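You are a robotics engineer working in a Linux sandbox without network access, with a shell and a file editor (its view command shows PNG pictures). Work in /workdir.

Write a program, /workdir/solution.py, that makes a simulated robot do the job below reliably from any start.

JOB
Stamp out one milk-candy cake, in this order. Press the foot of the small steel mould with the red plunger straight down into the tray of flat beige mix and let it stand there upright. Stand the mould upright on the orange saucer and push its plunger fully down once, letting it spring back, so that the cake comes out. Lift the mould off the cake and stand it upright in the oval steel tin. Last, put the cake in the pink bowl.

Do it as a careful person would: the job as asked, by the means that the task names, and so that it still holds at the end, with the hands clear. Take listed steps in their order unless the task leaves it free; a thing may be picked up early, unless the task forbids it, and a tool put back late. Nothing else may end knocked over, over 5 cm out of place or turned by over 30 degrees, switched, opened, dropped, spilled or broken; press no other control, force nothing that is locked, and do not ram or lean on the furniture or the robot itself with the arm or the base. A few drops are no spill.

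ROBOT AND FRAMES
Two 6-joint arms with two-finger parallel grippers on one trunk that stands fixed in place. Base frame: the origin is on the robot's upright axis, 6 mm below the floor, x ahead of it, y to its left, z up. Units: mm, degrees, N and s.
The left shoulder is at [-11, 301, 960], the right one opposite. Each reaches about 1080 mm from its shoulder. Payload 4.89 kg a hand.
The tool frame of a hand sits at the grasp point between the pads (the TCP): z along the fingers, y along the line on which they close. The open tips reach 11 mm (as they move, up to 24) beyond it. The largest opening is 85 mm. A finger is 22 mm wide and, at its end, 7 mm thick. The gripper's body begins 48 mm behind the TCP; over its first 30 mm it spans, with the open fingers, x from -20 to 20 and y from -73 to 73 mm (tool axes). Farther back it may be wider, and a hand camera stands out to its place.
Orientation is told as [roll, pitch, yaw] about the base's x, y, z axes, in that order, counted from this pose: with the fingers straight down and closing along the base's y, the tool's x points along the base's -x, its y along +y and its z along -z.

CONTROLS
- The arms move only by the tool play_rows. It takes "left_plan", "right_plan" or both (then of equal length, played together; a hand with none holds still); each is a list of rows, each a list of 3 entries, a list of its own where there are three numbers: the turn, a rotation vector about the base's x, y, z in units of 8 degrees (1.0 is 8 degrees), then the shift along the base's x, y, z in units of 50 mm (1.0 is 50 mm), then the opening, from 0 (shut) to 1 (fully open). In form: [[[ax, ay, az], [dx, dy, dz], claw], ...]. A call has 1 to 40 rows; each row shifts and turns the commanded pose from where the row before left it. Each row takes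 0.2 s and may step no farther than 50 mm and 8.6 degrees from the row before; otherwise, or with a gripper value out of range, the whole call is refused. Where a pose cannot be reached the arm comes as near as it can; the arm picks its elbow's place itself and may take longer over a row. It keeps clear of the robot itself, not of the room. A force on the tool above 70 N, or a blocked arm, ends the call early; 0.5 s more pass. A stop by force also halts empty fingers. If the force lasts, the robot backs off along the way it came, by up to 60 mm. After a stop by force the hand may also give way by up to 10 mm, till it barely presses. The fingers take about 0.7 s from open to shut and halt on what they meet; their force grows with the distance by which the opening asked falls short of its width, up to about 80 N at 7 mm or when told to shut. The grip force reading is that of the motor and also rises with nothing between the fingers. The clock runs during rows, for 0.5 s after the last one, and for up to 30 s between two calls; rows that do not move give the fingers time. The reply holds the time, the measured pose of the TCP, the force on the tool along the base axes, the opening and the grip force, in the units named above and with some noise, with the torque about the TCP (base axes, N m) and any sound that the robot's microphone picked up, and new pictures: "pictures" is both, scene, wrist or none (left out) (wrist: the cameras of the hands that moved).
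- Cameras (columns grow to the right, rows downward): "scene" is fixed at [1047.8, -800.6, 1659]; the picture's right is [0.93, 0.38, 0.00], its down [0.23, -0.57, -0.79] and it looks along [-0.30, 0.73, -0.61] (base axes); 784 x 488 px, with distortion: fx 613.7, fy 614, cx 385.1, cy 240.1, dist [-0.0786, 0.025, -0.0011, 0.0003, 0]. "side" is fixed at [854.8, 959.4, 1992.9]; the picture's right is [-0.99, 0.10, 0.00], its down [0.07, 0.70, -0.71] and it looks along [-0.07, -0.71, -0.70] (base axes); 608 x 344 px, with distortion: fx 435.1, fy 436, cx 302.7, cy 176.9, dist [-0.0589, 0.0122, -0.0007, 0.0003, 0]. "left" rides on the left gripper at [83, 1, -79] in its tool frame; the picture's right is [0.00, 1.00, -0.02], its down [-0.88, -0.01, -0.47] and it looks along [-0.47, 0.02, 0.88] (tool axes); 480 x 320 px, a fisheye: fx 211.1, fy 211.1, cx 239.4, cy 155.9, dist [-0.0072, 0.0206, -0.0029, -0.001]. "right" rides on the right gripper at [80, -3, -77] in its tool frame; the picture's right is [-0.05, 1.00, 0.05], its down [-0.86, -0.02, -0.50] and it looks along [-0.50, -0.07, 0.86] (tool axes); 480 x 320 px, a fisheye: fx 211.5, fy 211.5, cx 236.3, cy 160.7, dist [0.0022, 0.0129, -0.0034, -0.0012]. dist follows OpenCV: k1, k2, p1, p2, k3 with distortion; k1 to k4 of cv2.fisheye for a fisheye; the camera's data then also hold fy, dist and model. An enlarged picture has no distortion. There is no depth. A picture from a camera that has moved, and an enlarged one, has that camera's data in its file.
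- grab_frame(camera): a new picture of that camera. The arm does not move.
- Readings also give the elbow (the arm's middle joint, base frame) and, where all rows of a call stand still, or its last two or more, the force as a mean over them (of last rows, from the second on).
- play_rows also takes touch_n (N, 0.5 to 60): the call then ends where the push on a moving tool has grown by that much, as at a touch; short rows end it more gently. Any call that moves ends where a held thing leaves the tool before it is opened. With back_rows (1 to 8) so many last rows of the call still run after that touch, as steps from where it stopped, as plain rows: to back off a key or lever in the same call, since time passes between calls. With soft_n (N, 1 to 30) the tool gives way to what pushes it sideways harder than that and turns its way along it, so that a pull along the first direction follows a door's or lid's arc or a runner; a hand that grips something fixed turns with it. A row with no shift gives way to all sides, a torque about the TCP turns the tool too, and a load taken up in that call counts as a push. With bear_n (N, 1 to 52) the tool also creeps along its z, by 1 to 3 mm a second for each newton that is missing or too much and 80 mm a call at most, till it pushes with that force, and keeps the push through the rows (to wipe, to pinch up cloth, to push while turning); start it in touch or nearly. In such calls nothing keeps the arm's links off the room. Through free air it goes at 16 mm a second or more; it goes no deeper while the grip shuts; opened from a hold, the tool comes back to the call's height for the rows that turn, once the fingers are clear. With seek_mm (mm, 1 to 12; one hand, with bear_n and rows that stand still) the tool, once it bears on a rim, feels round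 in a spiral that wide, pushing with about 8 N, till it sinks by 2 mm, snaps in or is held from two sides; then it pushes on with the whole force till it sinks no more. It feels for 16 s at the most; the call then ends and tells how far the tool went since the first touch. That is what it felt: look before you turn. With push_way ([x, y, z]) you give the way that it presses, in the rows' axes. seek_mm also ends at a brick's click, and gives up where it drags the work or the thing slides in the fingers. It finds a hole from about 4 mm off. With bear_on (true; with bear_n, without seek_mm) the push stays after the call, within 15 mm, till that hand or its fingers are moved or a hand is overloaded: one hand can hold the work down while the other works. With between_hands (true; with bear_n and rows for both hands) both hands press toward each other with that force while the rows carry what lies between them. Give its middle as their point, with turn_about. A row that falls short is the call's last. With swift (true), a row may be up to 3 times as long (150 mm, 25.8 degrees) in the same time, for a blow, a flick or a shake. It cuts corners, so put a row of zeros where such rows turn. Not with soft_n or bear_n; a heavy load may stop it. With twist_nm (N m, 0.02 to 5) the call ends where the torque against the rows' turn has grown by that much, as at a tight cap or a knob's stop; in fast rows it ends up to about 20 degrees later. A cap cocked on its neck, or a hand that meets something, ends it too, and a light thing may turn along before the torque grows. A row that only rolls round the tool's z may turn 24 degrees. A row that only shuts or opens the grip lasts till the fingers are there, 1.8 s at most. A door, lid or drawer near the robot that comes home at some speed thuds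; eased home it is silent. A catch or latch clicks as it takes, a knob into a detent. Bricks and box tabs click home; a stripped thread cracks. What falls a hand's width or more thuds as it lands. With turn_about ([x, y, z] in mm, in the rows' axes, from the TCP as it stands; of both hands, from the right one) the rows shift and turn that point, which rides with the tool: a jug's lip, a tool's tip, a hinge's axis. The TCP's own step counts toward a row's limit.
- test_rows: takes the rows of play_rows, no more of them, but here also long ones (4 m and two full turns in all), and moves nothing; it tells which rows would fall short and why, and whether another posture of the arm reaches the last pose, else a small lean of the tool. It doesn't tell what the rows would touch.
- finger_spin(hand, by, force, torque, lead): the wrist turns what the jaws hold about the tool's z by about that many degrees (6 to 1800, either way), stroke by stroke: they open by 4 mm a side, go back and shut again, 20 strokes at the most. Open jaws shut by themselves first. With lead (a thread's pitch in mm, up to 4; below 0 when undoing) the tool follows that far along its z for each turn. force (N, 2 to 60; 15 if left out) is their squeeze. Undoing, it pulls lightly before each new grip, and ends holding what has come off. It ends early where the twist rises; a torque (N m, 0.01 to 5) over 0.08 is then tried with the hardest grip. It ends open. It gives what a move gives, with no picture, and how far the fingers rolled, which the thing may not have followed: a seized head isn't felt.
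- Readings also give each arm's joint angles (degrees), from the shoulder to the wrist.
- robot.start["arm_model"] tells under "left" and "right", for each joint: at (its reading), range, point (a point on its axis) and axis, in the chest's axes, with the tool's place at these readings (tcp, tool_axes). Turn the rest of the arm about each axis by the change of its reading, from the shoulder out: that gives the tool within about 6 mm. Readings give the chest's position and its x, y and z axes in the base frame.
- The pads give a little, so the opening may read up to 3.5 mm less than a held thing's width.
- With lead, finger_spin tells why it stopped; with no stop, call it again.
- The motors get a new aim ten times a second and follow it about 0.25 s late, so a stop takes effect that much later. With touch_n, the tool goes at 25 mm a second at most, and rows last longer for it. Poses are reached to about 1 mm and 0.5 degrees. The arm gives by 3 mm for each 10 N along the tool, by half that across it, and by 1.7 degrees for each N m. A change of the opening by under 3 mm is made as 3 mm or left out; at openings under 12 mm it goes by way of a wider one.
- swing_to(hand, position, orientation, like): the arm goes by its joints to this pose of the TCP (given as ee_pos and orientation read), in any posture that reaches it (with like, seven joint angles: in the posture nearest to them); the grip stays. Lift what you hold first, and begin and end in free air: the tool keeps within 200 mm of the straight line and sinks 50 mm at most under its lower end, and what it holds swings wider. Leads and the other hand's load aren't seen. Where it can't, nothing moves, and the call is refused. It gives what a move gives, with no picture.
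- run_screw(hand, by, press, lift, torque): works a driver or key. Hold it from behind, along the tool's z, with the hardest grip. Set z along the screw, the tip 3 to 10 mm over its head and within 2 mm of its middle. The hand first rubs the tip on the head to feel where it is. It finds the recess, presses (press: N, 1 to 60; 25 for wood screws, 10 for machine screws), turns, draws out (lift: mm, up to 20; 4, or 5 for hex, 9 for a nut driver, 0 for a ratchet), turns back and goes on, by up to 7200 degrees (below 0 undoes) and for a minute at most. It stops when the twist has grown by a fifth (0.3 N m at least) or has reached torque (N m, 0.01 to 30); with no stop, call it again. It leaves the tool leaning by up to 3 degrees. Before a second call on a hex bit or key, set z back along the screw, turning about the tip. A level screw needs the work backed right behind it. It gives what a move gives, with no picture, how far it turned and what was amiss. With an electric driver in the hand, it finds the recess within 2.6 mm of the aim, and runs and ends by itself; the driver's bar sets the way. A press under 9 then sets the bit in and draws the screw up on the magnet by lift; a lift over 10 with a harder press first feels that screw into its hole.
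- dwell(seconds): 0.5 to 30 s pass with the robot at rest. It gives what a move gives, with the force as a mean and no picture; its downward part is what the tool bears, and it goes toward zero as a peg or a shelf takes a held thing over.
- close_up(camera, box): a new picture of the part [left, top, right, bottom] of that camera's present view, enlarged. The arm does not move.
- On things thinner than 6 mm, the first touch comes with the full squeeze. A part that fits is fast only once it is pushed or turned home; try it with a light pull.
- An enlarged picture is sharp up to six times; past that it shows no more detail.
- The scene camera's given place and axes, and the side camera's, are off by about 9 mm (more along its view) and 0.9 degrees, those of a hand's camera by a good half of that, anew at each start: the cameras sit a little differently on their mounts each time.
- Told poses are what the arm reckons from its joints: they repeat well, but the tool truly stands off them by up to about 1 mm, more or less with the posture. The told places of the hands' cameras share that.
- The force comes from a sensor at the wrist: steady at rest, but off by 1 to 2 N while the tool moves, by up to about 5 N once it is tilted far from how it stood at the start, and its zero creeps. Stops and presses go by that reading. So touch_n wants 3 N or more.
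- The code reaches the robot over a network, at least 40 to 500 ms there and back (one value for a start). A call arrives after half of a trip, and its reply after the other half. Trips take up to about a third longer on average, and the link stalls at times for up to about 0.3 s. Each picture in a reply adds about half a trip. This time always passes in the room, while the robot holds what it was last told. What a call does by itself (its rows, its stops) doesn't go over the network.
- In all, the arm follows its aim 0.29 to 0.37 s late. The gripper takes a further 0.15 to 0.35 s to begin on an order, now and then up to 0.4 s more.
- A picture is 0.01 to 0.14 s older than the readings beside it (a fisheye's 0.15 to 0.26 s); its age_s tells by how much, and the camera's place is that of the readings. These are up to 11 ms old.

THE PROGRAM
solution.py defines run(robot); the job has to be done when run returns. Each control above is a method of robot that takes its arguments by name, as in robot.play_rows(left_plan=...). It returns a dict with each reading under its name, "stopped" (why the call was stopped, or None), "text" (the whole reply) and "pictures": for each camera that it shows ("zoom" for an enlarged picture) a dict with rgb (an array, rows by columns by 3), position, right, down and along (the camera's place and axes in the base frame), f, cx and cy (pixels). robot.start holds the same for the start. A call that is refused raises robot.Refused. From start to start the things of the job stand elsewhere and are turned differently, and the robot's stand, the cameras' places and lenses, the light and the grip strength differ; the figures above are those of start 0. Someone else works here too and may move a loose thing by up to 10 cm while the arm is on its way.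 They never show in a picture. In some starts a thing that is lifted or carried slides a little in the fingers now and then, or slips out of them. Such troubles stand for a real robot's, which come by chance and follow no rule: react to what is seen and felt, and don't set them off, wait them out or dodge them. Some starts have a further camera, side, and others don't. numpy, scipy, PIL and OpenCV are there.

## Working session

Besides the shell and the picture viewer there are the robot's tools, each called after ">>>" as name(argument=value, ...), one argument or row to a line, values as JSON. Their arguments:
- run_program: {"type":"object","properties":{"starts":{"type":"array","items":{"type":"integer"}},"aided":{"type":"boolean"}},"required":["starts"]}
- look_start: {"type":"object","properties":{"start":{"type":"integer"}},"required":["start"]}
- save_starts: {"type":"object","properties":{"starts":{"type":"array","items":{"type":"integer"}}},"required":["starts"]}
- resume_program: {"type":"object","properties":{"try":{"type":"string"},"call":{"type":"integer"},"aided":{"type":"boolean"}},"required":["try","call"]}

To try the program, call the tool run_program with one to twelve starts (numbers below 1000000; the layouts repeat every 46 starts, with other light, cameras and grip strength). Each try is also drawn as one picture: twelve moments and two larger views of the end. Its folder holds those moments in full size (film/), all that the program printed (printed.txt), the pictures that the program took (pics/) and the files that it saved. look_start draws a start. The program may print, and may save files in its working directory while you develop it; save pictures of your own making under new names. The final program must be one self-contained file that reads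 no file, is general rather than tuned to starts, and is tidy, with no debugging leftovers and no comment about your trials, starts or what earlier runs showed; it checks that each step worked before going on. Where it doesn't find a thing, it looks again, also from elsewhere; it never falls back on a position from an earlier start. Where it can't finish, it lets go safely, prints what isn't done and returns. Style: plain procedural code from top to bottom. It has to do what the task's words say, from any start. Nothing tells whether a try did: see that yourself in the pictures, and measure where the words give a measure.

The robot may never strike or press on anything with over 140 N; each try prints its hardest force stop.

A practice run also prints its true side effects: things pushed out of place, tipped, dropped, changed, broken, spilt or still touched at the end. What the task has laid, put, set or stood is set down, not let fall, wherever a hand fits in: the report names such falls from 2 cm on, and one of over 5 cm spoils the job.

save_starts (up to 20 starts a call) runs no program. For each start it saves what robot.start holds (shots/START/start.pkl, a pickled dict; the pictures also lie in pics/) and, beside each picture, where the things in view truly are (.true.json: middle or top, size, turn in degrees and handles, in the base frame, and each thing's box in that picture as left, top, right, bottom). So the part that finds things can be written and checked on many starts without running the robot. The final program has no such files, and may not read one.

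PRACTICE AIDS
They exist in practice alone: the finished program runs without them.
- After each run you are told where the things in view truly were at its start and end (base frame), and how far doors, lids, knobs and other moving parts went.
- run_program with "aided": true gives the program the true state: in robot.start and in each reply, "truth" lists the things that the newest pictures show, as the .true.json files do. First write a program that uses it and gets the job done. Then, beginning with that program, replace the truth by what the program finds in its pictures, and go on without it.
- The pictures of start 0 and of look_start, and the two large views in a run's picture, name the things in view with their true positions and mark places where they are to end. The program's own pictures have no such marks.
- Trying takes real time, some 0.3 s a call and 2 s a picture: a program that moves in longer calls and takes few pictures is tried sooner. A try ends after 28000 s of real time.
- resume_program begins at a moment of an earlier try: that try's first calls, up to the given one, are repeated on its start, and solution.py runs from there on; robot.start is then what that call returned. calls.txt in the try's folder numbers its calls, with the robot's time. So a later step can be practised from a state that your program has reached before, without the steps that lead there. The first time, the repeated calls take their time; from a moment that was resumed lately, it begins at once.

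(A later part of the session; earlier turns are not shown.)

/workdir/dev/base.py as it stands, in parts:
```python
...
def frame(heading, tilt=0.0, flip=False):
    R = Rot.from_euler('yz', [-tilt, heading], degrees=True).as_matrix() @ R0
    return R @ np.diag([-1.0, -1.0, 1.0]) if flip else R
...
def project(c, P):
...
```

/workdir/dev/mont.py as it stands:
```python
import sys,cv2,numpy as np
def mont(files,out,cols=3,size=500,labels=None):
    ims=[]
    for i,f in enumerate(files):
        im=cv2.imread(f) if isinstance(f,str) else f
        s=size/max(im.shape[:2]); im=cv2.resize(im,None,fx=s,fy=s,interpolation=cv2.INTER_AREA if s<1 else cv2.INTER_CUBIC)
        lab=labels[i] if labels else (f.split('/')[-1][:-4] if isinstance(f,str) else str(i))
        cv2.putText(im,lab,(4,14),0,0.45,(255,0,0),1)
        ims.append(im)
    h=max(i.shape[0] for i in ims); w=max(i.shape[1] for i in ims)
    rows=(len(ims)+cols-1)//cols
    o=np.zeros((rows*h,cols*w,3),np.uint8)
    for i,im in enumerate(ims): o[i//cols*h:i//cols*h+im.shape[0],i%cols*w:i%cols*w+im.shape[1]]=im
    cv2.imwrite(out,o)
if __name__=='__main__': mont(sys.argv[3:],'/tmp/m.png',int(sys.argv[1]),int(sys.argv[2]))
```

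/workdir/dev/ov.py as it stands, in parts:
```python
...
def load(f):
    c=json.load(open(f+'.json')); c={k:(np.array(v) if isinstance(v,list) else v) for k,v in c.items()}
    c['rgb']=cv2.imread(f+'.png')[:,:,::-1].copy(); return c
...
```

```bash
cd /workdir; cat > dev/cal1.py <<'E'
import sys; sys.path.insert(0,'/workdir/dev')
from ov import *
from mont import mont
from scipy.optimize import least_squares
def knob_px(c):
    rgb=c['rgb'].astype(float); red=(rgb[...,0]-rgb[...,1])/(rgb[...,0]+rgb[...,1]+20)
    m=(cv2.GaussianBlur(red,(0,0),1)>0.3).astype(np.uint8)
    return [cv2.convexHull(x) for x in cv2.findContours(m,cv2.RETR_EXTERNAL,cv2.CHAIN_APPROX_NONE)[0] if cv2.contourArea(x)>500]
def corr(c,R,x):
    M=R@Rot.from_rotvec(x[3:6],degrees=True).as_matrix()@R.T
    return dict(c,position=c['position']+R@x[:3],right=M@c['right'],down=M@c['down'],along=M@c['along'])
def ref(D):
    obs=[]
    for d in D:
        if d['tag']!='knob': continue
        u0=project(d['pic'],d['knob'])[0]; cs=[]
        for h in knob_px(d['pic']):
            M=cv2.moments(h); cs.append(np.array([M['m10'],M['m01']])/M['m00'])
        if cs: obs.append((d,min(cs,key=lambda u:np.linalg.norm(u-u0))))
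    def res(x):
        return np.concatenate([(project(corr(d['pic'],d['pose'][1],x),d['knob']+x[6:9])[0]-u)/d['pic']['f']*np.linalg.norm(d['knob']-d['pic']['position'])/0.2 for d,u in obs]+[x[:3]/5,x[3:6]/0.6])
    s=least_squares(res,np.zeros(9),loss='soft_l1')
    print(np.round(s.x,2),'sd',np.round(np.sqrt(np.diag(np.linalg.inv(s.jac.T@s.jac))),2)); print('   res',np.round(s.fun[:-6]*0.2,2))
    return s.x
if __name__=='__main__':
    ims=[]
    for s in (1,7,29):
        D=pickle.load(open(f'runs/008_start{s}/cal.pkl','rb')); x=ref(D)
        for d in D:
            if d['tag']=='pad' and d['hand']=='right':
                c=corr(d['pic'],d['pose'][1],x); im=c['rgb'][:,:,::-1].copy(); p,R=d['pose']; w=d['w']
                tip=np.sqrt(57.5**2-(w/2-5.6)**2)-33
                for sg in (-1,1):
                    for X in (-11,11):
                        for Y in (0,7):
                            for Z in (0,-37.5):
                                u=project(c,p+R@[X,sg*(w/2+Y),tip+Z])[0]; cv2.circle(im,tuple(u.round().astype(int)),1,(0,255,0),-1)
                ims.append(im)
    mont(ims,'/tmp/m.png',2,780)
    ims=[]
    for s in (1,7,29):
        for d in pickle.load(open(f'runs/008_start{s}/cal.pkl','rb')):
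            if d['tag'] in('side','front') and s==7:
                p,R=d['pose']; a=R[:,0] if d['tag']=='side' else R[:,1]
                g=np.mgrid[-200:60:1/3,-130:130:1/3]; P=p+g[0][...,None]*R[:,2]+g[1][...,None]*a
                u=project(d['pic'],P.reshape(-1,3)).reshape(g.shape[1],-1,2).astype(np.float32)
                im=cv2.remap(d['pic']['rgb'][:,:,::-1],u,None,cv2.INTER_CUBIC); im=(255*(im/255)**0.6).astype(np.uint8)
                for i in range(0,780,60):
                    for j in range(30,780,60): cv2.circle(im,(j,i),1,(0,255,0),-1)
                ims.append(im)
    mont(ims,'/tmp/m2.png',2,780)
E
python3 dev/cal1.py
```

```text
[ 0.66  2.6  -3.46 -0.24  0.11  0.48 -0.03  0.65  0.02] sd [0.44 0.38 0.57 0.1  0.12 0.09 0.15 0.1  0.29]
   res [-0.04  0.02 -0.05  0.2   0.   -0.01 -0.01  0.02 -0.02  0.11 -0.01 -0.25
  0.15  0.03  0.17 -0.03 -0.15 -0.15]
[-3.47 -1.64  0.11  0.01 -0.15 -0.55 -0.43  0.7  -0.42] sd [0.33 0.41 0.54 0.1  0.08 0.08 0.15 0.09 0.33]
   res [ 0.19  0.15 -0.03  0.   -0.13 -0.14  0.02  0.02 -0.02  0.04  0.06  0.05
 -0.41 -0.13  0.05  0.06  0.05 -0.08]
[-1.19  1.17 -4.49 -0.18  0.32  0.17 -0.42 -0.8   0.18] sd [0.35 0.43 0.52 0.11 0.09 0.08 0.13 0.11 0.29]
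   res [ 0.23 -0.06 -0.01  0.07 -0.13 -0.04 -0.06  0.07 -0.02  0.07  0.09 -0.16
  0.04  0.1   0.04 -0.05 -0.12 -0.01]
```

View /tmp/m.png

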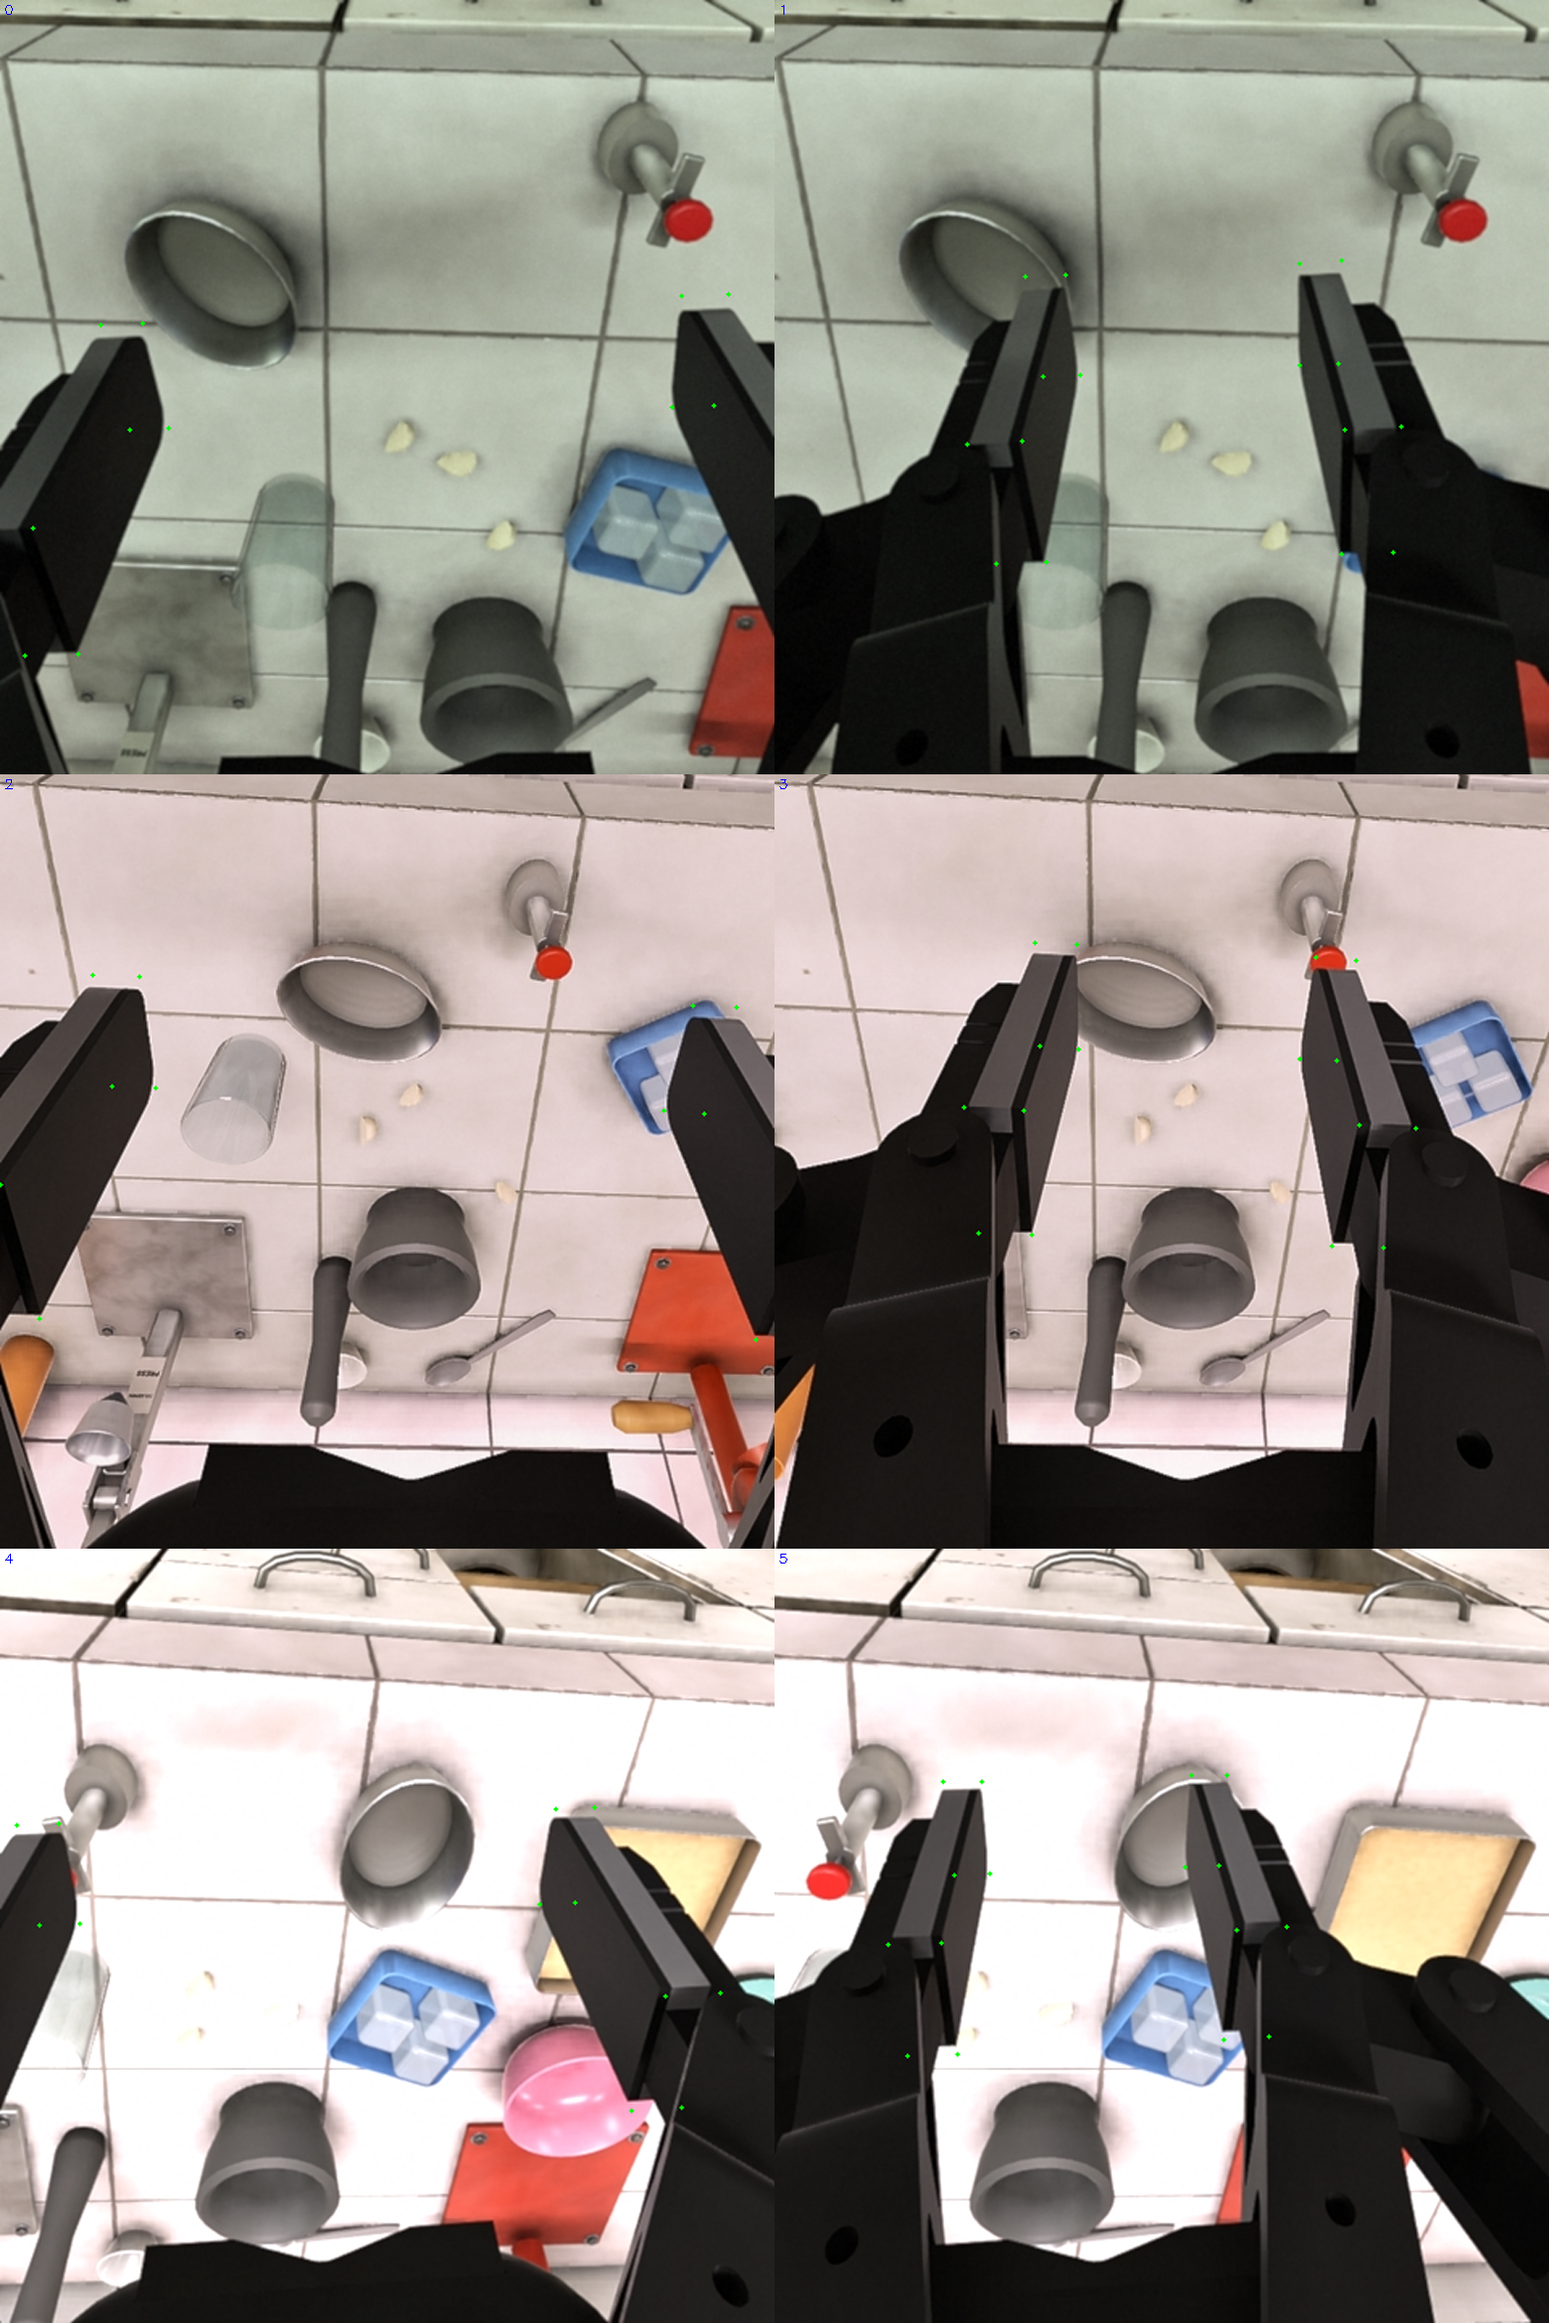

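View /tmp/m2.png

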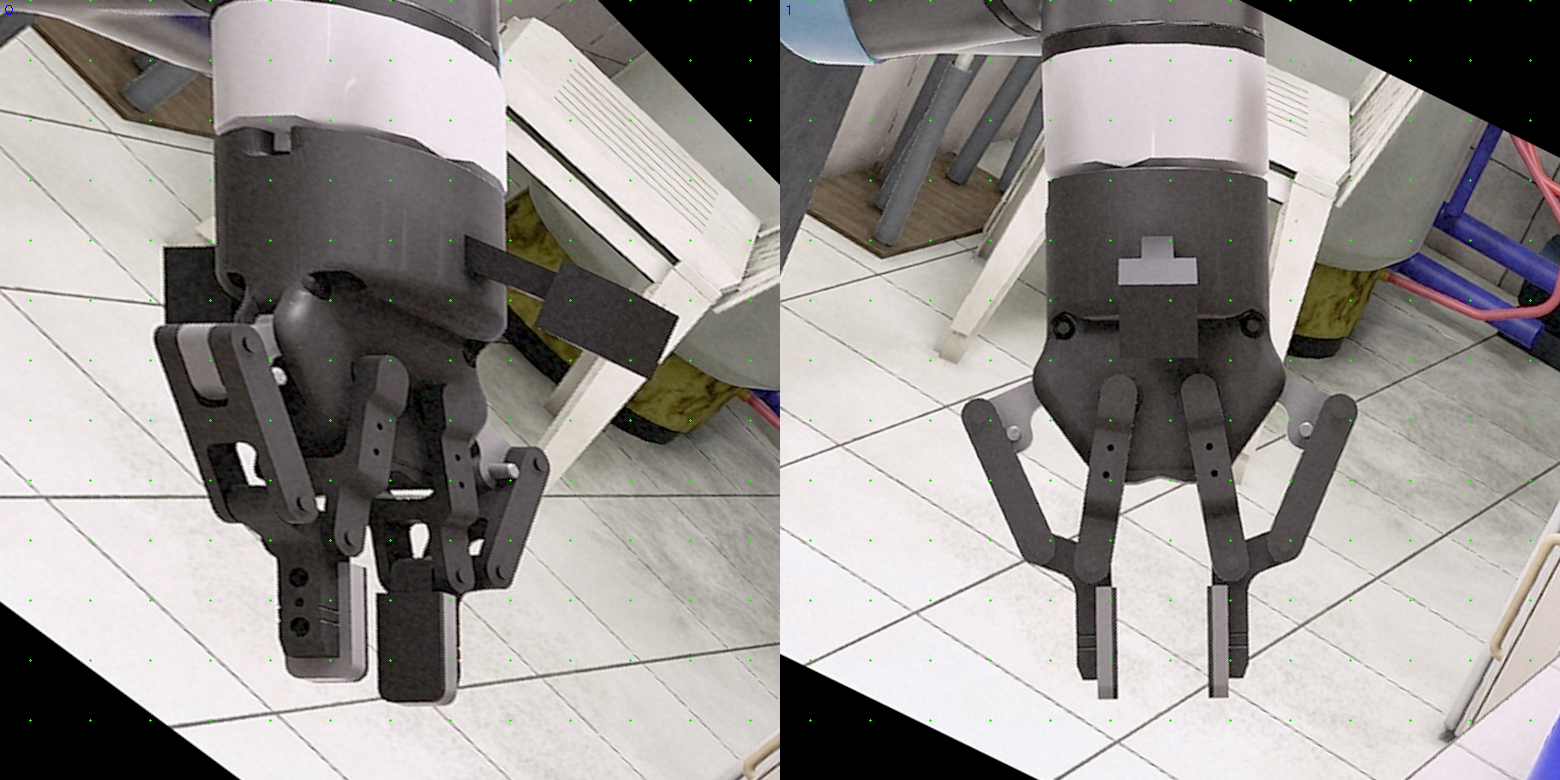

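```bash
cd /workdir
cat > dev/data.py <<'E'
import json,glob,pickle,os,numpy as np
KEY={'polvoron mould':'mould','polvoron mix':'tray','saucer':'saucer','oval flan tin':'tin','melamine bowl':'bowl','mould plunger':'knob'}
def named(lst):
    o={}
    for i,t in enumerate(lst):
        if t['name'] in KEY and KEY[t['name']] not in o:
            t=dict(t); t['p']=np.array(t.get('centre',t.get('top'))); o[KEY[t['name']]]=t
    return o
def start(s): return pickle.load(open(f'/workdir/shots/{s}/start.pkl','rb'))
def truth(s,cam='scene'): return named(json.load(open(f'/workdir/shots/{s}/pics/000_{cam}.true.json'))['things'])
def all_starts(): return sorted(int(x) for x in os.listdir('/workdir/shots'))
E
python3 - <<'E'
import sys; sys.path.insert(0,'/workdir/dev')
from data import *
import cv2
col={}; rat=[]
for s in all_starts():
    T=truth(s); d=start(s)
    if len(T)<6: print(s,'missing',T.keys()); continue
    D={n:(np.hypot(t['p'][0]-60,t['p'][1]-420),np.hypot(t['p'][0]-60,t['p'][1]+420)) for n,t in T.items()}
    leg=[min(max(D[a][i],D[b][i]) for i in (0,1)) for a,b in (('mould','tray'),('tray','saucer'),('saucer','tin'),('saucer','bowl'))]
    z=T['mould']['foot_top_z'][0]; k=T['tin']['size'][0]/144
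    if max(leg)>1015: print(s,np.round(leg))
    rat.append([z/k,T['mould']['size'][2]/k,(T['knob']['p'][2]-z)/k,T['saucer']['size'][0]/k,T['saucer']['size'][2]/k,T['bowl']['size'][0]/k,T['bowl']['size'][2]/k,T['tin']['size'][1]/k,T['tray']['size'][0]/k,(T['tray']['p'][2]-z)/k]+[np.linalg.norm((T[n]['p']-T['tray']['p'])[:2]) for n in ('mould','saucer','tin','bowl')]+[np.linalg.norm((T['tin']['p']-T['mould']['p'])[:2])])
    for cam in ('scene','side'):
        rgb=d['pictures'][cam]['rgb'].astype(np.float32); v=rgb.max(2); ok=(v>70)&(v<245)
        w=np.median(rgb[ok]/rgb[ok].mean(1,keepdims=True),0); rgb/=w
        hsv=cv2.cvtColor(rgb/255,cv2.COLOR_RGB2HSV)
        for n,t in truth(s,cam).items():
            if n in('saucer','bowl','knob'):
                l,u,r,b=t['box']
                if n=='knob': b=u+(r-l)*0.8
                p=hsv[max(0,int(u*.7+b*.3)):int(u*.3+b*.7)+1,max(0,int(l*.7+r*.3)):int(l*.3+r*.7)+1].reshape(-1,3)
                if len(p): col.setdefault(n,[]).append([np.median((p[:,0]+180)%360-180),np.median(p[:,1])])
np.set_printoptions(suppress=True,linewidth=200,precision=2)
print(np.percentile(rat,[0,50,100],axis=0).round(1))
for n,c in col.items(): print(n,np.percentile(c,[0,5,50,95,100],axis=0).T)
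E
```

```text
0 [ 878.  970. 1025. 1037.]
2 [ 863.  863.  982. 1023.]
4 [ 883.  739. 1061.  900.]
6 [ 869.  884. 1039. 1039.]
10 [ 865.  820.  944. 1026.]
13 [ 953.  857.  919. 1036.]Traceback (most recent call last):
  File "<stdin>", line 19, in <module>
KeyError: 'box'
```

```bash
cd /workdir; python3 - <<'E'
import sys; sys.path.insert(0,'/workdir/dev')
from data import *
import cv2
col={}; rat=[]
for s in all_starts():
    T=truth(s); d=start(s)
    if len(T)<6: print(s,'missing',T.keys()); continue
    nb=[n for n,t in T.items() if 'box' not in t and n!='tray']
    if nb: print(s,'no box',nb)
    D={n:(np.hypot(t['p'][0]-60,t['p'][1]-420),np.hypot(t['p'][0]-60,t['p'][1]+420)) for n,t in T.items()}
    leg=[min(max(D[a][i],D[b][i]) for i in (0,1)) for a,b in (('mould','tray'),('tray','saucer'),('saucer','tin'),('saucer','bowl'))]
    z=T['mould']['foot_top_z'][0]; k=T['tin']['size'][0]/144
    if max(leg)>1015 and s>13: print(s,np.round(leg))
    rat.append([z/k,T['mould']['size'][2]/k,(T['knob']['p'][2]-z)/k,T['saucer']['size'][0]/k,T['saucer']['size'][2]/k,T['bowl']['size'][0]/k,T['bowl']['size'][2]/k,T['tin']['size'][1]/k,T['tray']['size'][0]/k,(T['tray']['p'][2]-z)/k]+[np.linalg.norm((T[n]['p']-T['tray']['p'])[:2]) for n in ('mould','saucer','tin','bowl')]+[np.linalg.norm((T['tin']['p']-T['mould']['p'])[:2])])
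    for cam in ('scene','side'):
        rgb=d['pictures'][cam]['rgb'].astype(np.float32); v=rgb.max(2); ok=(v>70)&(v<245)
        w=np.median(rgb[ok]/rgb[ok].mean(1,keepdims=True),0); rgb/=w
        hsv=cv2.cvtColor(rgb/255,cv2.COLOR_RGB2HSV)
        for n,t in truth(s,cam).items():
            if n in('saucer','bowl','knob') and 'box' in t:
                l,u,r,b=t['box']
                if n=='knob': b=u+(r-l)*0.8
                p=hsv[max(0,int(u*.7+b*.3)):int(u*.3+b*.7)+1,max(0,int(l*.7+r*.3)):int(l*.3+r*.7)+1].reshape(-1,3)
                if len(p): col.setdefault(n,[]).append([np.median((p[:,0]+180)%360-180),np.median(p[:,1])])
np.set_printoptions(suppress=True,linewidth=200,precision=2)
print(np.percentile(rat,[0,50,100],axis=0).round(1))
for n,c in col.items(): print(n,np.percentile(c,[0,5,50,95,100],axis=0).T)
E
```

```text
16 [1033.  840. 1038.  973.]
17 [ 833.  839. 1087. 1030.]
20 [ 876.  817. 1073.  989.]
23 [ 768.  582. 1044.  833.]
25 [ 908.  884. 1068. 1051.]
26 [ 771.  785. 1001. 1048.]
27 [ 884.  884.  864. 1046.]
28 [ 859.  809. 1052.  975.]
30 [ 937.  783. 1021.  938.]
32 [ 872.  872. 1057. 1048.]
[[912.8  89.1 108.5 138.1  17.1 138.5  58.3  93.7 125.9  17.5 122.2 156.  196.3 146.3 125. ]
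 [927.3  89.8 109.5 150.4  18.7 139.5  59.   94.6 126.9  18.3 276.7 312.1 398.6 182.5 205.9]
 [934.9  90.7 110.5 160.2  20.4 140.1  59.5  95.2 127.5  19.3 482.7 452.6 566.4 384.1 326.2]]
saucer [[-171.71   23.53   31.55   38.6    41.38]
 [   0.04    0.24    0.62    0.74    0.76]]
knob [[-10.74  -8.52  -0.38   5.23   6.79]
 [  0.49   0.61   0.77   0.85   0.87]]
bowl [[-26.   -22.55 -17.16  -9.79  -5.9 ]
 [  0.35   0.37   0.41   0.45   0.5 ]]
```

```bash
mkdir -p /workdir/src; cd /workdir; cat > src/a_head.py <<'E'
"""Stamp out one milk-candy cake with the polvoron mould and put it in the pink bowl.

Units are mm, degrees and N, in the base frame. Sizes of things are nominal and are multiplied by
the scale of the workplace, which is measured on the mould's knob.
"""
from types import SimpleNamespace

import cv2
import numpy as np
from scipy.ndimage import map_coordinates
from scipy.optimize import least_squares
from scipy.spatial.transform import Rotation

HANDS = ('left', 'right')
SIDE = {'left': -1.0, 'right': 1.0}
UP = np.array([0.0, 0.0, 1.0])
FINGERS_DOWN = np.diag([-1.0, 1.0, -1.0])

COUNTER_HEIGHT = 927.0
FOOT_AXES, FOOT_HEIGHT = (28.0, 21.5), 29.5
STEM_WIDTH = 19.0
BAR_AXES, BAR_HEIGHT = (29.5, 5.2), 89.0
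KNOB_RADIUS, KNOB_THICKNESS, KNOB_HEIGHT = 12.2, 9.0, 109.5
PLUNGER_TRAVEL = 12.7
CAKE_AXES, CAKE_HEIGHT = (22.2, 17.1), 13.5
# Half axes of the rim, height of the rim, height of the floor, and the sizes the thing comes in.
VESSELS = {
    'bowl': SimpleNamespace(axes=(68.5, 68.5), rim=59.0, floor=6.0, sizes=(0.98, 1.02)),
    'tray': SimpleNamespace(axes=(88.5, 73.0), rim=32.0, floor=19.0, sizes=(1.0,)),
    'saucer': SimpleNamespace(axes=(75.0, 75.0), rim=18.0, floor=5.5, sizes=(0.91, 0.94, 0.97, 1.0, 1.03, 1.06, 1.09)),
    'tin': SimpleNamespace(axes=(71.0, 46.5), rim=38.0, floor=4.0, sizes=(0.98, 1.02)),
}

# What the program knows about the robot and the counter as it goes.
world = SimpleNamespace()


class Stuck(Exception):
    """A step cannot be finished."""

E
cat > src/b_see.py <<'E'

# ---------------------------------------------------------------- pictures

def unit(vector):
    return np.asarray(vector, float) / np.linalg.norm(vector)


def level(heading):
    """The level unit vector with this heading."""
    return np.array([np.cos(np.radians(heading)), np.sin(np.radians(heading)), 0.0])


def wrap(angle, period=360.0):
    return (angle + period / 2) % period - period / 2


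def apart(a, b):
    """Distance between two places, seen from above."""
    return float(np.hypot(a[0] - b[0], a[1] - b[1]))


def above_counter(place, height):
    return np.array([place[0], place[1], world.counter + height])


def project(cam, points):
    """Pixels of points; those that the lens can't see fall far outside the picture."""
    offset = np.asarray(points, float) - cam['position']
    x, y, z = offset @ cam['right'], offset @ cam['down'], offset @ cam['along']
    off_axis = np.hypot(x, y) + 1e-9
    angle = np.arctan2(off_axis, z)
    if cam.get('model') == 'fisheye':
        bent = angle * np.polyval([*cam['dist'][::-1], 1.0], angle ** 2) / off_axis
        u, v, limit = x * bent, y * bent, 1.08
    else:
        u, v, limit = x / np.maximum(z, 1.0), y / np.maximum(z, 1.0), 1.2
        if cam.get('model') == 'radial':
            k1, k2, p1, p2, k3 = cam['dist']
            r2 = u * u + v * v
            gain = 1 + k1 * r2 + k2 * r2 ** 2 + k3 * r2 ** 3
            u, v, limit = (u * gain + 2 * p1 * u * v + p2 * (r2 + 2 * u * u),
                           v * gain + p1 * (r2 + 2 * v * v) + 2 * p2 * u * v, 0.95)
    pixels = np.stack([cam['cx'] + cam['f'] * u, cam['cy'] + cam.get('fy', cam['f']) * v], -1)
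    return np.where((angle < limit)[..., None], pixels, -1e4)


def sample(cam, points):
    """The picture's colours at a grid of points, and which of the points are in view."""
    pixels = project(cam, points).astype(np.float32)
    rows, columns = cam['rgb'].shape[:2]
    seen = (pixels >= 0).all(-1) & (pixels[..., 0] <= columns - 1) & (pixels[..., 1] <= rows - 1)
    image = cv2.remap(cam['rgb'].astype(np.float32), pixels, None, cv2.INTER_LINEAR, borderMode=cv2.BORDER_REPLICATE)
    return image, seen


def top_view(cam, centre, half, pitch):
    """The picture laid out on the level plane through centre: colours, what is in view, and places."""
    steps = np.arange(-int(half / pitch), int(half / pitch) + 1) * pitch
    x, y = np.meshgrid(steps, steps)
    places = centre + np.stack([x, y, 0 * x], -1)
    return (*sample(cam, places), places)


def at_height(cam, point, z):
    """Where the camera's line of sight through point has the height z."""
    line = point - cam['position']
    return cam['position'] + line * (z - cam['position'][2]) / line[2]


def balanced(cam):
    """The picture with its colours divided by that of the tiles, which fill most of any view."""
    rgb = cam['rgb'].astype(np.float32)
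    high, low = rgb.max(2), rgb.min(2)
    pale = (high > 60) & (low > 0.55 * high)
    unclipped = pale & (high < 250)
    if unclipped.sum() < 200:
        return dict(cam, rgb=rgb / 180)
    tint = np.median(rgb[unclipped] / rgb[unclipped].mean(1, keepdims=True), 0)
    return dict(cam, rgb=rgb / (tint * np.median(rgb[pale].mean(1))))


def colour_mask(image, name):
    """Where a balanced picture has the colour of the named thing."""
    hue, saturation, value = cv2.split(cv2.cvtColor(image, cv2.COLOR_RGB2HSV))
    hue = wrap(hue)
    if name == 'knob':
        mask = (np.abs(hue + 2) < 17) & (saturation > 0.57) & (value > 0.15)
    elif name == 'bowl':
        mask = (hue > -40) & (hue < -2) & (saturation > 0.2) & (saturation < 0.66) & (value > 0.25)
    elif name == 'saucer':
        mask = (hue > 12) & (hue < 48) & (saturation > 0.3) & (value > 0.25)
    elif name == 'tray':
        mask = (hue > 24) & (hue < 64) & (saturation > 0.2) & (saturation < 0.68) & (value > 0.35)
    else:
        mask = (saturation < 0.25) & (value > 0.3)
    return mask.astype(np.float32)


def edge_field(image, seen):
    """Edges as vectors of twice the gradient's angle, of length near 1 where the edge is clear."""
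    tone = cv2.GaussianBlur(np.log(image + 0.15), (0, 0), 0.8)
    gx, gy = cv2.Sobel(tone, -1, 1, 0, scale=0.125), cv2.Sobel(tone, -1, 0, 1, scale=0.125)
    xx, yy, xy = (cv2.GaussianBlur(product.mean(2), (0, 0), 1.0) for product in (gx * gx, gy * gy, gx * gy))
    weight = cv2.erode(seen.astype(np.float32), np.ones((5, 5))) / (xx + yy + 0.025 ** 2)
    return (xx - yy) * weight, 2 * xy * weight


def outline(axes, yaw, square=False, count=240):
    """Points on an oval or a rectangle about the origin, and the angle of the normal at each."""
    turn = (np.arange(count) + 0.5) * 2 * np.pi / count
    x, y = np.cos(turn), np.sin(turn)
    normal = np.arctan2(y / axes[1], x / axes[0])
    if square:
        normal = np.round(turn / (np.pi / 2)) * np.pi / 2
        x, y = np.array([x, y]) / np.maximum(np.abs(x), np.abs(y))
    points = np.outer(x * axes[0], level(yaw)) + np.outer(y * axes[1], level(yaw + 90))
    return points, normal + np.radians(yaw)


def outline_kernels(points, normal):
    """Kernels for an outline in pixels: its two edge parts, its inside, and a band around it."""
    half = int(np.abs(points).max() * 1.25) + 2
    cosine, sine, inside, around = np.zeros((4, 2 * half + 1, 2 * half + 1), np.float32)
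    corners = [np.round(points[:, :2] * grow + half).astype(np.int32) for grow in (1.0, 0.92, 1.22, 1.08)]
    np.add.at(cosine, (corners[0][:, 1], corners[0][:, 0]), np.cos(2 * normal) / len(normal))
    np.add.at(sine, (corners[0][:, 1], corners[0][:, 0]), np.sin(2 * normal) / len(normal))
    cv2.fillPoly(inside, [corners[1]], 1.0)
    cv2.fillPoly(around, [corners[2]], 1.0)
    cv2.fillPoly(around, [corners[3]], 0.0)
    return cosine, sine, inside / inside.sum(), around / around.sum()


def correlate(image, kernel):
    return cv2.filter2D(image, -1, kernel, borderType=cv2.BORDER_CONSTANT)


def match_vessel(cam, name, near, within, pitch, sizes=None):
    """The best match of a vessel's rim and colour in a balanced picture; its score runs from 0 to 1."""
    vessel = VESSELS[name]
    axes = np.array(vessel.axes) * world.scale
    image, seen, places = top_view(cam, above_counter(near, vessel.rim * world.scale), within + 1.4 * axes[0], pitch)
    edge_cos, edge_sin = edge_field(image, seen)
    colour = colour_mask(image, name) * seen
    allowed = np.hypot(places[..., 0] - near[0], places[..., 1] - near[1]) <= within
    best = None
    for size in sizes or vessel.sizes:
        for yaw in range(0, 180, 180 if axes[0] == axes[1] else 6):
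            cosine, sine, inside, around = outline_kernels(*outline(axes * size / pitch, yaw, name == 'tray'))
            share = correlate(colour, inside)
            if name != 'tin':
                share -= correlate(colour, around)
            score = (correlate(edge_cos, cosine) + correlate(edge_sin, sine)) * allowed
            score *= np.clip(share / (0.7 if name == 'tin' else 0.25), 0, 1)
            peak = np.unravel_index(score.argmax(), score.shape)
            if best is None or score[peak] > best.score:
                best = SimpleNamespace(score=float(score[peak]), place=places[peak], yaw=yaw, size=size)
    return best


def knob_candidates(cam, near, within, height):
    """Places of the red spots in a balanced picture that are as big as the knob, the most like it first."""
    image, seen, places = top_view(cam, above_counter(near, height), within, 1.5)
    red = cv2.morphologyEx((colour_mask(image, 'knob') * seen).astype(np.uint8), cv2.MORPH_CLOSE, np.ones((3, 3)))
    spots = []
    for contour in cv2.findContours(red, cv2.RETR_EXTERNAL, cv2.CHAIN_APPROX_NONE)[0]:
        (column, row), sides, _ = cv2.minAreaRect(contour)
        narrow, wide = (np.sort(sides) + 1) * 1.5 / (2 * KNOB_RADIUS * world.scale)
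        if narrow < 0.25 or not 0.6 < wide < 2.0:
            continue
        row, column = int(round(row)), int(round(column))
        area = cv2.contourArea(contour) + len(contour) / 2
        other_red = red[max(0, row - 25):row + 26, max(0, column - 25):column + 26].sum() / area - 1
        fullness = area * 1.5 ** 2 / (np.pi * narrow * wide * (KNOB_RADIUS * world.scale) ** 2)
        unlike = abs(narrow - 1) + 0.5 * abs(wide - 1.15) + abs(fullness - 1) + min(abs(other_red), 1.0)
        spots.append((unlike, places[row, column]))
    return sorted(spots, key=lambda spot: spot[0])

E
cat > dev/t1.py <<'E'
import sys,time; sys.path.insert(0,'/workdir/dev')
from data import *
exec(open('/workdir/src/a_head.py').read()+open('/workdir/src/b_see.py').read())
camn=sys.argv[1]
for s in (map(int,sys.argv[2:]) if sys.argv[2:] else all_starts()):
    t0=time.time()
    d=start(s); T=truth(s); cam=balanced(d['pictures'][camn])
    world.counter=880.; world.scale=880/927
    mid=at_height(cam,cam['position']+cam['along'],880)
    b=match_vessel(cam,'bowl',mid,900,3.0,list(np.arange(0.76,1.3,0.02)))
    drop=cam['position'][2]-b.place[2]; ratio=b.size*world.scale/drop
    world.scale=ratio*cam['position'][2]/(1+ratio*(927+59)); world.counter=927*world.scale
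    b.place=at_height(cam,b.place,world.counter+59*world.scale)
    o=f"{s:2d} dz {world.counter-T['mould']['foot_top_z'][0]:4.0f} bowl {b.score:.2f} {apart(b.place,T['bowl']['p']):3.0f}"
    F={}
    for n,near,w in (('tray',b.place,500),('saucer',b.place,700),('tin',None,700)):
        f=F[n]=match_vessel(cam,n,F['tray'].place if near is None else near,w,3.0)
        c2=dict(cam,rgb=cam['rgb'].copy()); u=project(cam,f.place+outline((110,110),0)[0]).astype(np.int32); cv2.fillPoly(c2['rgb'],[u],(1,1,1))
        g=match_vessel(c2,n,F['tray'].place if near is None else near,w,3.0)
        o+=f" | {n} {f.score:.2f} ({g.score:.2f}) {apart(f.place,T[n]['p']):3.0f}"
    ks=knob_candidates(cam,F['tray'].place,650,109.5*world.scale)
    o+=' | knob '+' '.join(f"{u:.2f}:{apart(p,T['knob']['p']):.0f}" for u,p in ks[:2])
    print(o,f'{time.time()-t0:.0f}s',flush=True)
E
python3 dev/t1.py scene
```

```text
 0 dz   15 bowl 0.73  35 | tray 0.81 (0.50)  35 | saucer 0.84 (0.52)  64 | tin 0.78 (0.57)  29 | knob 0.06:30 1.45:148 8s
 1 dz   -8 bowl 0.79   3 | tray 0.89 (0.37)   5 | saucer 0.89 (0.61)   8 | tin 0.82 (0.54)  12 | knob 0.76:6 9s
 2 dz    2 bowl 0.78  26 | tray 0.87 (0.57)  25 | saucer 0.84 (0.58)  32 | tin 0.79 (0.60)  24 | knob 0.21:20 1.06:240 8s
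 3 dz  -13 bowl 0.69  25 | tray 0.84 (0.57)  27 | saucer 0.91 (0.60)  30 | tin 0.86 (0.66)  19 | knob 0.16:28 8s
 4 dz   13 bowl 0.87  38 | tray 0.87 (0.57)  36 | saucer 0.87 (0.60)  38 | tin 0.88 (0.69)  42 | knob 0.25:39 1.18:243 8s
 5 dz  -11 bowl 0.79   5 | tray 0.87 (0.60)  16 | saucer 0.90 (0.58)  18 | tin 0.79 (0.61)   5 | knob 0.10:6 8s
 6 dz    5 bowl 0.76  19 | tray 0.85 (0.53)  12 | saucer 0.84 (0.58)  22 | tin 0.80 (0.61)  14 | knob 0.19:16 1.19:253 8s
 7 dz   -0 bowl 0.80   5 | tray 0.87 (0.57)  12 | saucer 0.89 (0.53)  15 | tin 0.87 (0.66)  18 | knob 0.80:21 1.15:435 8s
 8 dz    9 bowl 0.82  13 | tray 0.89 (0.42)  20 | saucer 0.86 (0.62)  14 | tin 0.87 (0.72)  29 | knob 0.43:26 9s
 9 dz   -7 bowl 0.66   7 | tray 0.78 (0.50)  11 | saucer 0.86 (0.59)   5 | tin 0.71 (0.64)  33 | knob 0.13:3 10s
10 dz    5 bowl 0.72  12 | tray 0.76 (0.54)   7 | saucer 0.92 (0.58)  13 | tin 0.73 (0.59)  30 | knob 0.17:9 9s
11 dz   -4 bowl 0.76  26 | tray 0.87 (0.53)  20 | saucer 0.91 (0.55)  22 | tin 0.81 (0.64)  22 | knob 0.13:18 8s
12 dz  -19 bowl 0.82  12 | tray 0.87 (0.59)  12 | saucer 0.92 (0.60)  17 | tin 0.84 (0.63)  14 | knob 0.38:16 8s
13 dz  -16 bowl 0.76   5 | tray 0.89 (0.51)  11 | saucer 0.88 (0.56)   7 | tin 0.79 (0.63)   3 | knob 0.08:6 0.99:385 8s
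14 dz   -4 bowl 0.87   2 | tray 0.89 (0.31)   4 | saucer 0.90 (0.63)   4 | tin 0.84 (0.65)   9 | knob 0.40:9 8s
15 dz    7 bowl 0.77  10 | tray 0.88 (0.61)  10 | saucer 0.88 (0.61)   9 | tin 0.77 (0.62)  23 | knob 0.18:8 9s
16 dz    3 bowl 0.88   4 | tray 0.85 (0.56)   9 | saucer 0.90 (0.62)  11 | tin 0.74 (0.60)  11 | knob 0.11:9 8s
17 dz    1 bowl 0.89  20 | tray 0.86 (0.52)  16 | saucer 0.90 (0.85)  15 | tin 0.87 (0.53)  27 | knob 0.34:17 9s
18 dz   -9 bowl 0.71   6 | tray 0.86 (0.58)   9 | saucer 0.86 (0.63)   8 | tin 0.83 (0.61)   9 | knob 0.20:5 0.82:221 9s
19 dz  -10 bowl 0.73  12 | tray 0.85 (0.56)  13 | saucer 0.83 (0.60)  14 | tin 0.89 (0.59)  15 | knob 0.14:10 9s
20 dz    6 bowl 0.76  18 | tray 0.89 (0.55)  14 | saucer 0.88 (0.62)  24 | tin 0.85 (0.68)  15 | knob 0.14:14 1.71:614 8s
21 dz    2 bowl 0.78  29 | tray 0.84 (0.64)  24 | saucer 0.92 (0.54)  28 | tin 0.77 (0.64)  24 | knob 0.07:26 9s
22 dz   14 bowl 0.68  22 | tray 0.87 (0.56)  14 | saucer 0.89 (0.59)  28 | tin 0.74 (0.64)   6 | knob 0.13:8 9s
23 dz   12 bowl 0.84  56 | tray 0.83 (0.53)  39 | saucer 0.84 (0.59)  43 | tin 0.79 (0.56)  45 | knob 0.30:41 1.95:522 9s
24 dz   69 bowl 0.82 471 | tray 0.56 (0.46) 355 | saucer 0.73 (0.62) 112 | tin 0.80 (0.68)  45 | knob 0.49:54 0.97:132 9s
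25 dz   -4 bowl 0.82  15 | tray 0.87 (0.68)  18 | saucer 0.90 (0.56)  21 | tin 0.85 (0.50)  18 | knob 0.17:14 9s
26 dz   10 bowl 0.80  14 | tray 0.79 (0.55)   9 | saucer 0.90 (0.56)  19 | tin 0.86 (0.59)  10 | knob 0.11:11 1.27:370 8s
27 dz    2 bowl 0.85  16 | tray 0.85 (0.63)  17 | saucer 0.93 (0.62)   4 | tin 0.86 (0.53)  25 | knob 0.15:15 1.12:380 8s
28 dz  -25 bowl 0.85   6 | tray 0.88 (0.57)   8 | saucer 0.91 (0.61)   7 | tin 0.85 (0.57)   8 | knob 0.23:4 9s
29 dz    2 bowl 0.75  13 | tray 0.88 (0.64)  14 | saucer 0.86 (0.59)  16 | tin 0.86 (0.62)  10 | knob 0.12:8 1.17:428 9s
30 dz   12 bowl 0.78  13 | tray 0.87 (0.59)  12 | saucer 0.91 (0.52)  19 | tin 0.83 (0.60)  15 | knob 0.18:11 0.95:218 8s
31 dz   -5 bowl 0.85   4 | tray 0.84 (0.60)   8 | saucer 0.91 (0.56)   5 | tin 0.78 (0.57)  11 | knob 0.13:6 1.31:548 9s
32 dz    8 bowl 0.72   5 | tray 0.84 (0.63)   4 | saucer 0.87 (0.56)   4 | tin 0.78 (0.58)   5 | knob 0.09:2 9s
33 dz   -7 bowl 0.77   6 | tray 0.90 (0.63)   6 | saucer 0.88 (0.60)  10 | tin 0.78 (0.61)   5 | knob 0.17:7 9s
```

```bash
cd /workdir
cat > dev/t2.py <<'E'
import sys,time; sys.path.insert(0,'/workdir/dev')
from data import *
from mont import mont
exec(open('/workdir/src/a_head.py').read()+open('/workdir/src/b_see.py').read())
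ims=[];lab=[]
def crop(cam,p,r,l,pts=None):
    u=project(cam,p).astype(int); im=np.clip(cam['rgb']*170,0,255).astype(np.uint8)[:,:,::-1].copy()
    if pts is not None:
        for q in project(cam,pts[::6]).round().astype(int): cv2.circle(im,tuple(q),0,(0,255,0))
    im=cv2.copyMakeBorder(im,r,r,r,r,cv2.BORDER_CONSTANT)[max(u[1],0):u[1]+2*r,max(0,u[0]):u[0]+2*r]; ims.append(im); lab.append(l)
for s,n in ((24,'bowl'),(17,'saucer'),(9,'tin'),(8,'tin'),(22,'tin'),(1,'knob'),(7,'knob'),(8,'knob'),(18,'knob')):
    d=start(s); T=truth(s); cam=balanced(d['pictures']['scene'])
    world.counter=T['mould']['foot_top_z'][0]; world.scale=world.counter/927
    if n=='knob':
        for u,p in knob_candidates(cam,T['tray']['p'],650,109.5*world.scale)[:2]: crop(cam,p,20,f'{s} {u:.2f}')
        continue
    for i in range(2):
        f=match_vessel(cam,n,T['tray']['p'],800,3.0,list(np.arange(0.76,1.4,0.02)) if n=='bowl' else None)
        crop(cam,f.place,60,f'{s} {n} {f.score:.2f}',f.place+outline(np.array(VESSELS[n].axes)*f.size*world.scale,f.yaw)[0])
        cam=dict(cam,rgb=cam['rgb'].copy()); cv2.fillPoly(cam['rgb'],[project(cam,f.place+outline((110,110),0)[0]).astype(np.int32)],(1,1,1))
mont(ims,'/tmp/m.png',6,240,lab)
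E
python3 dev/t2.py
```

```text
(no output)
```

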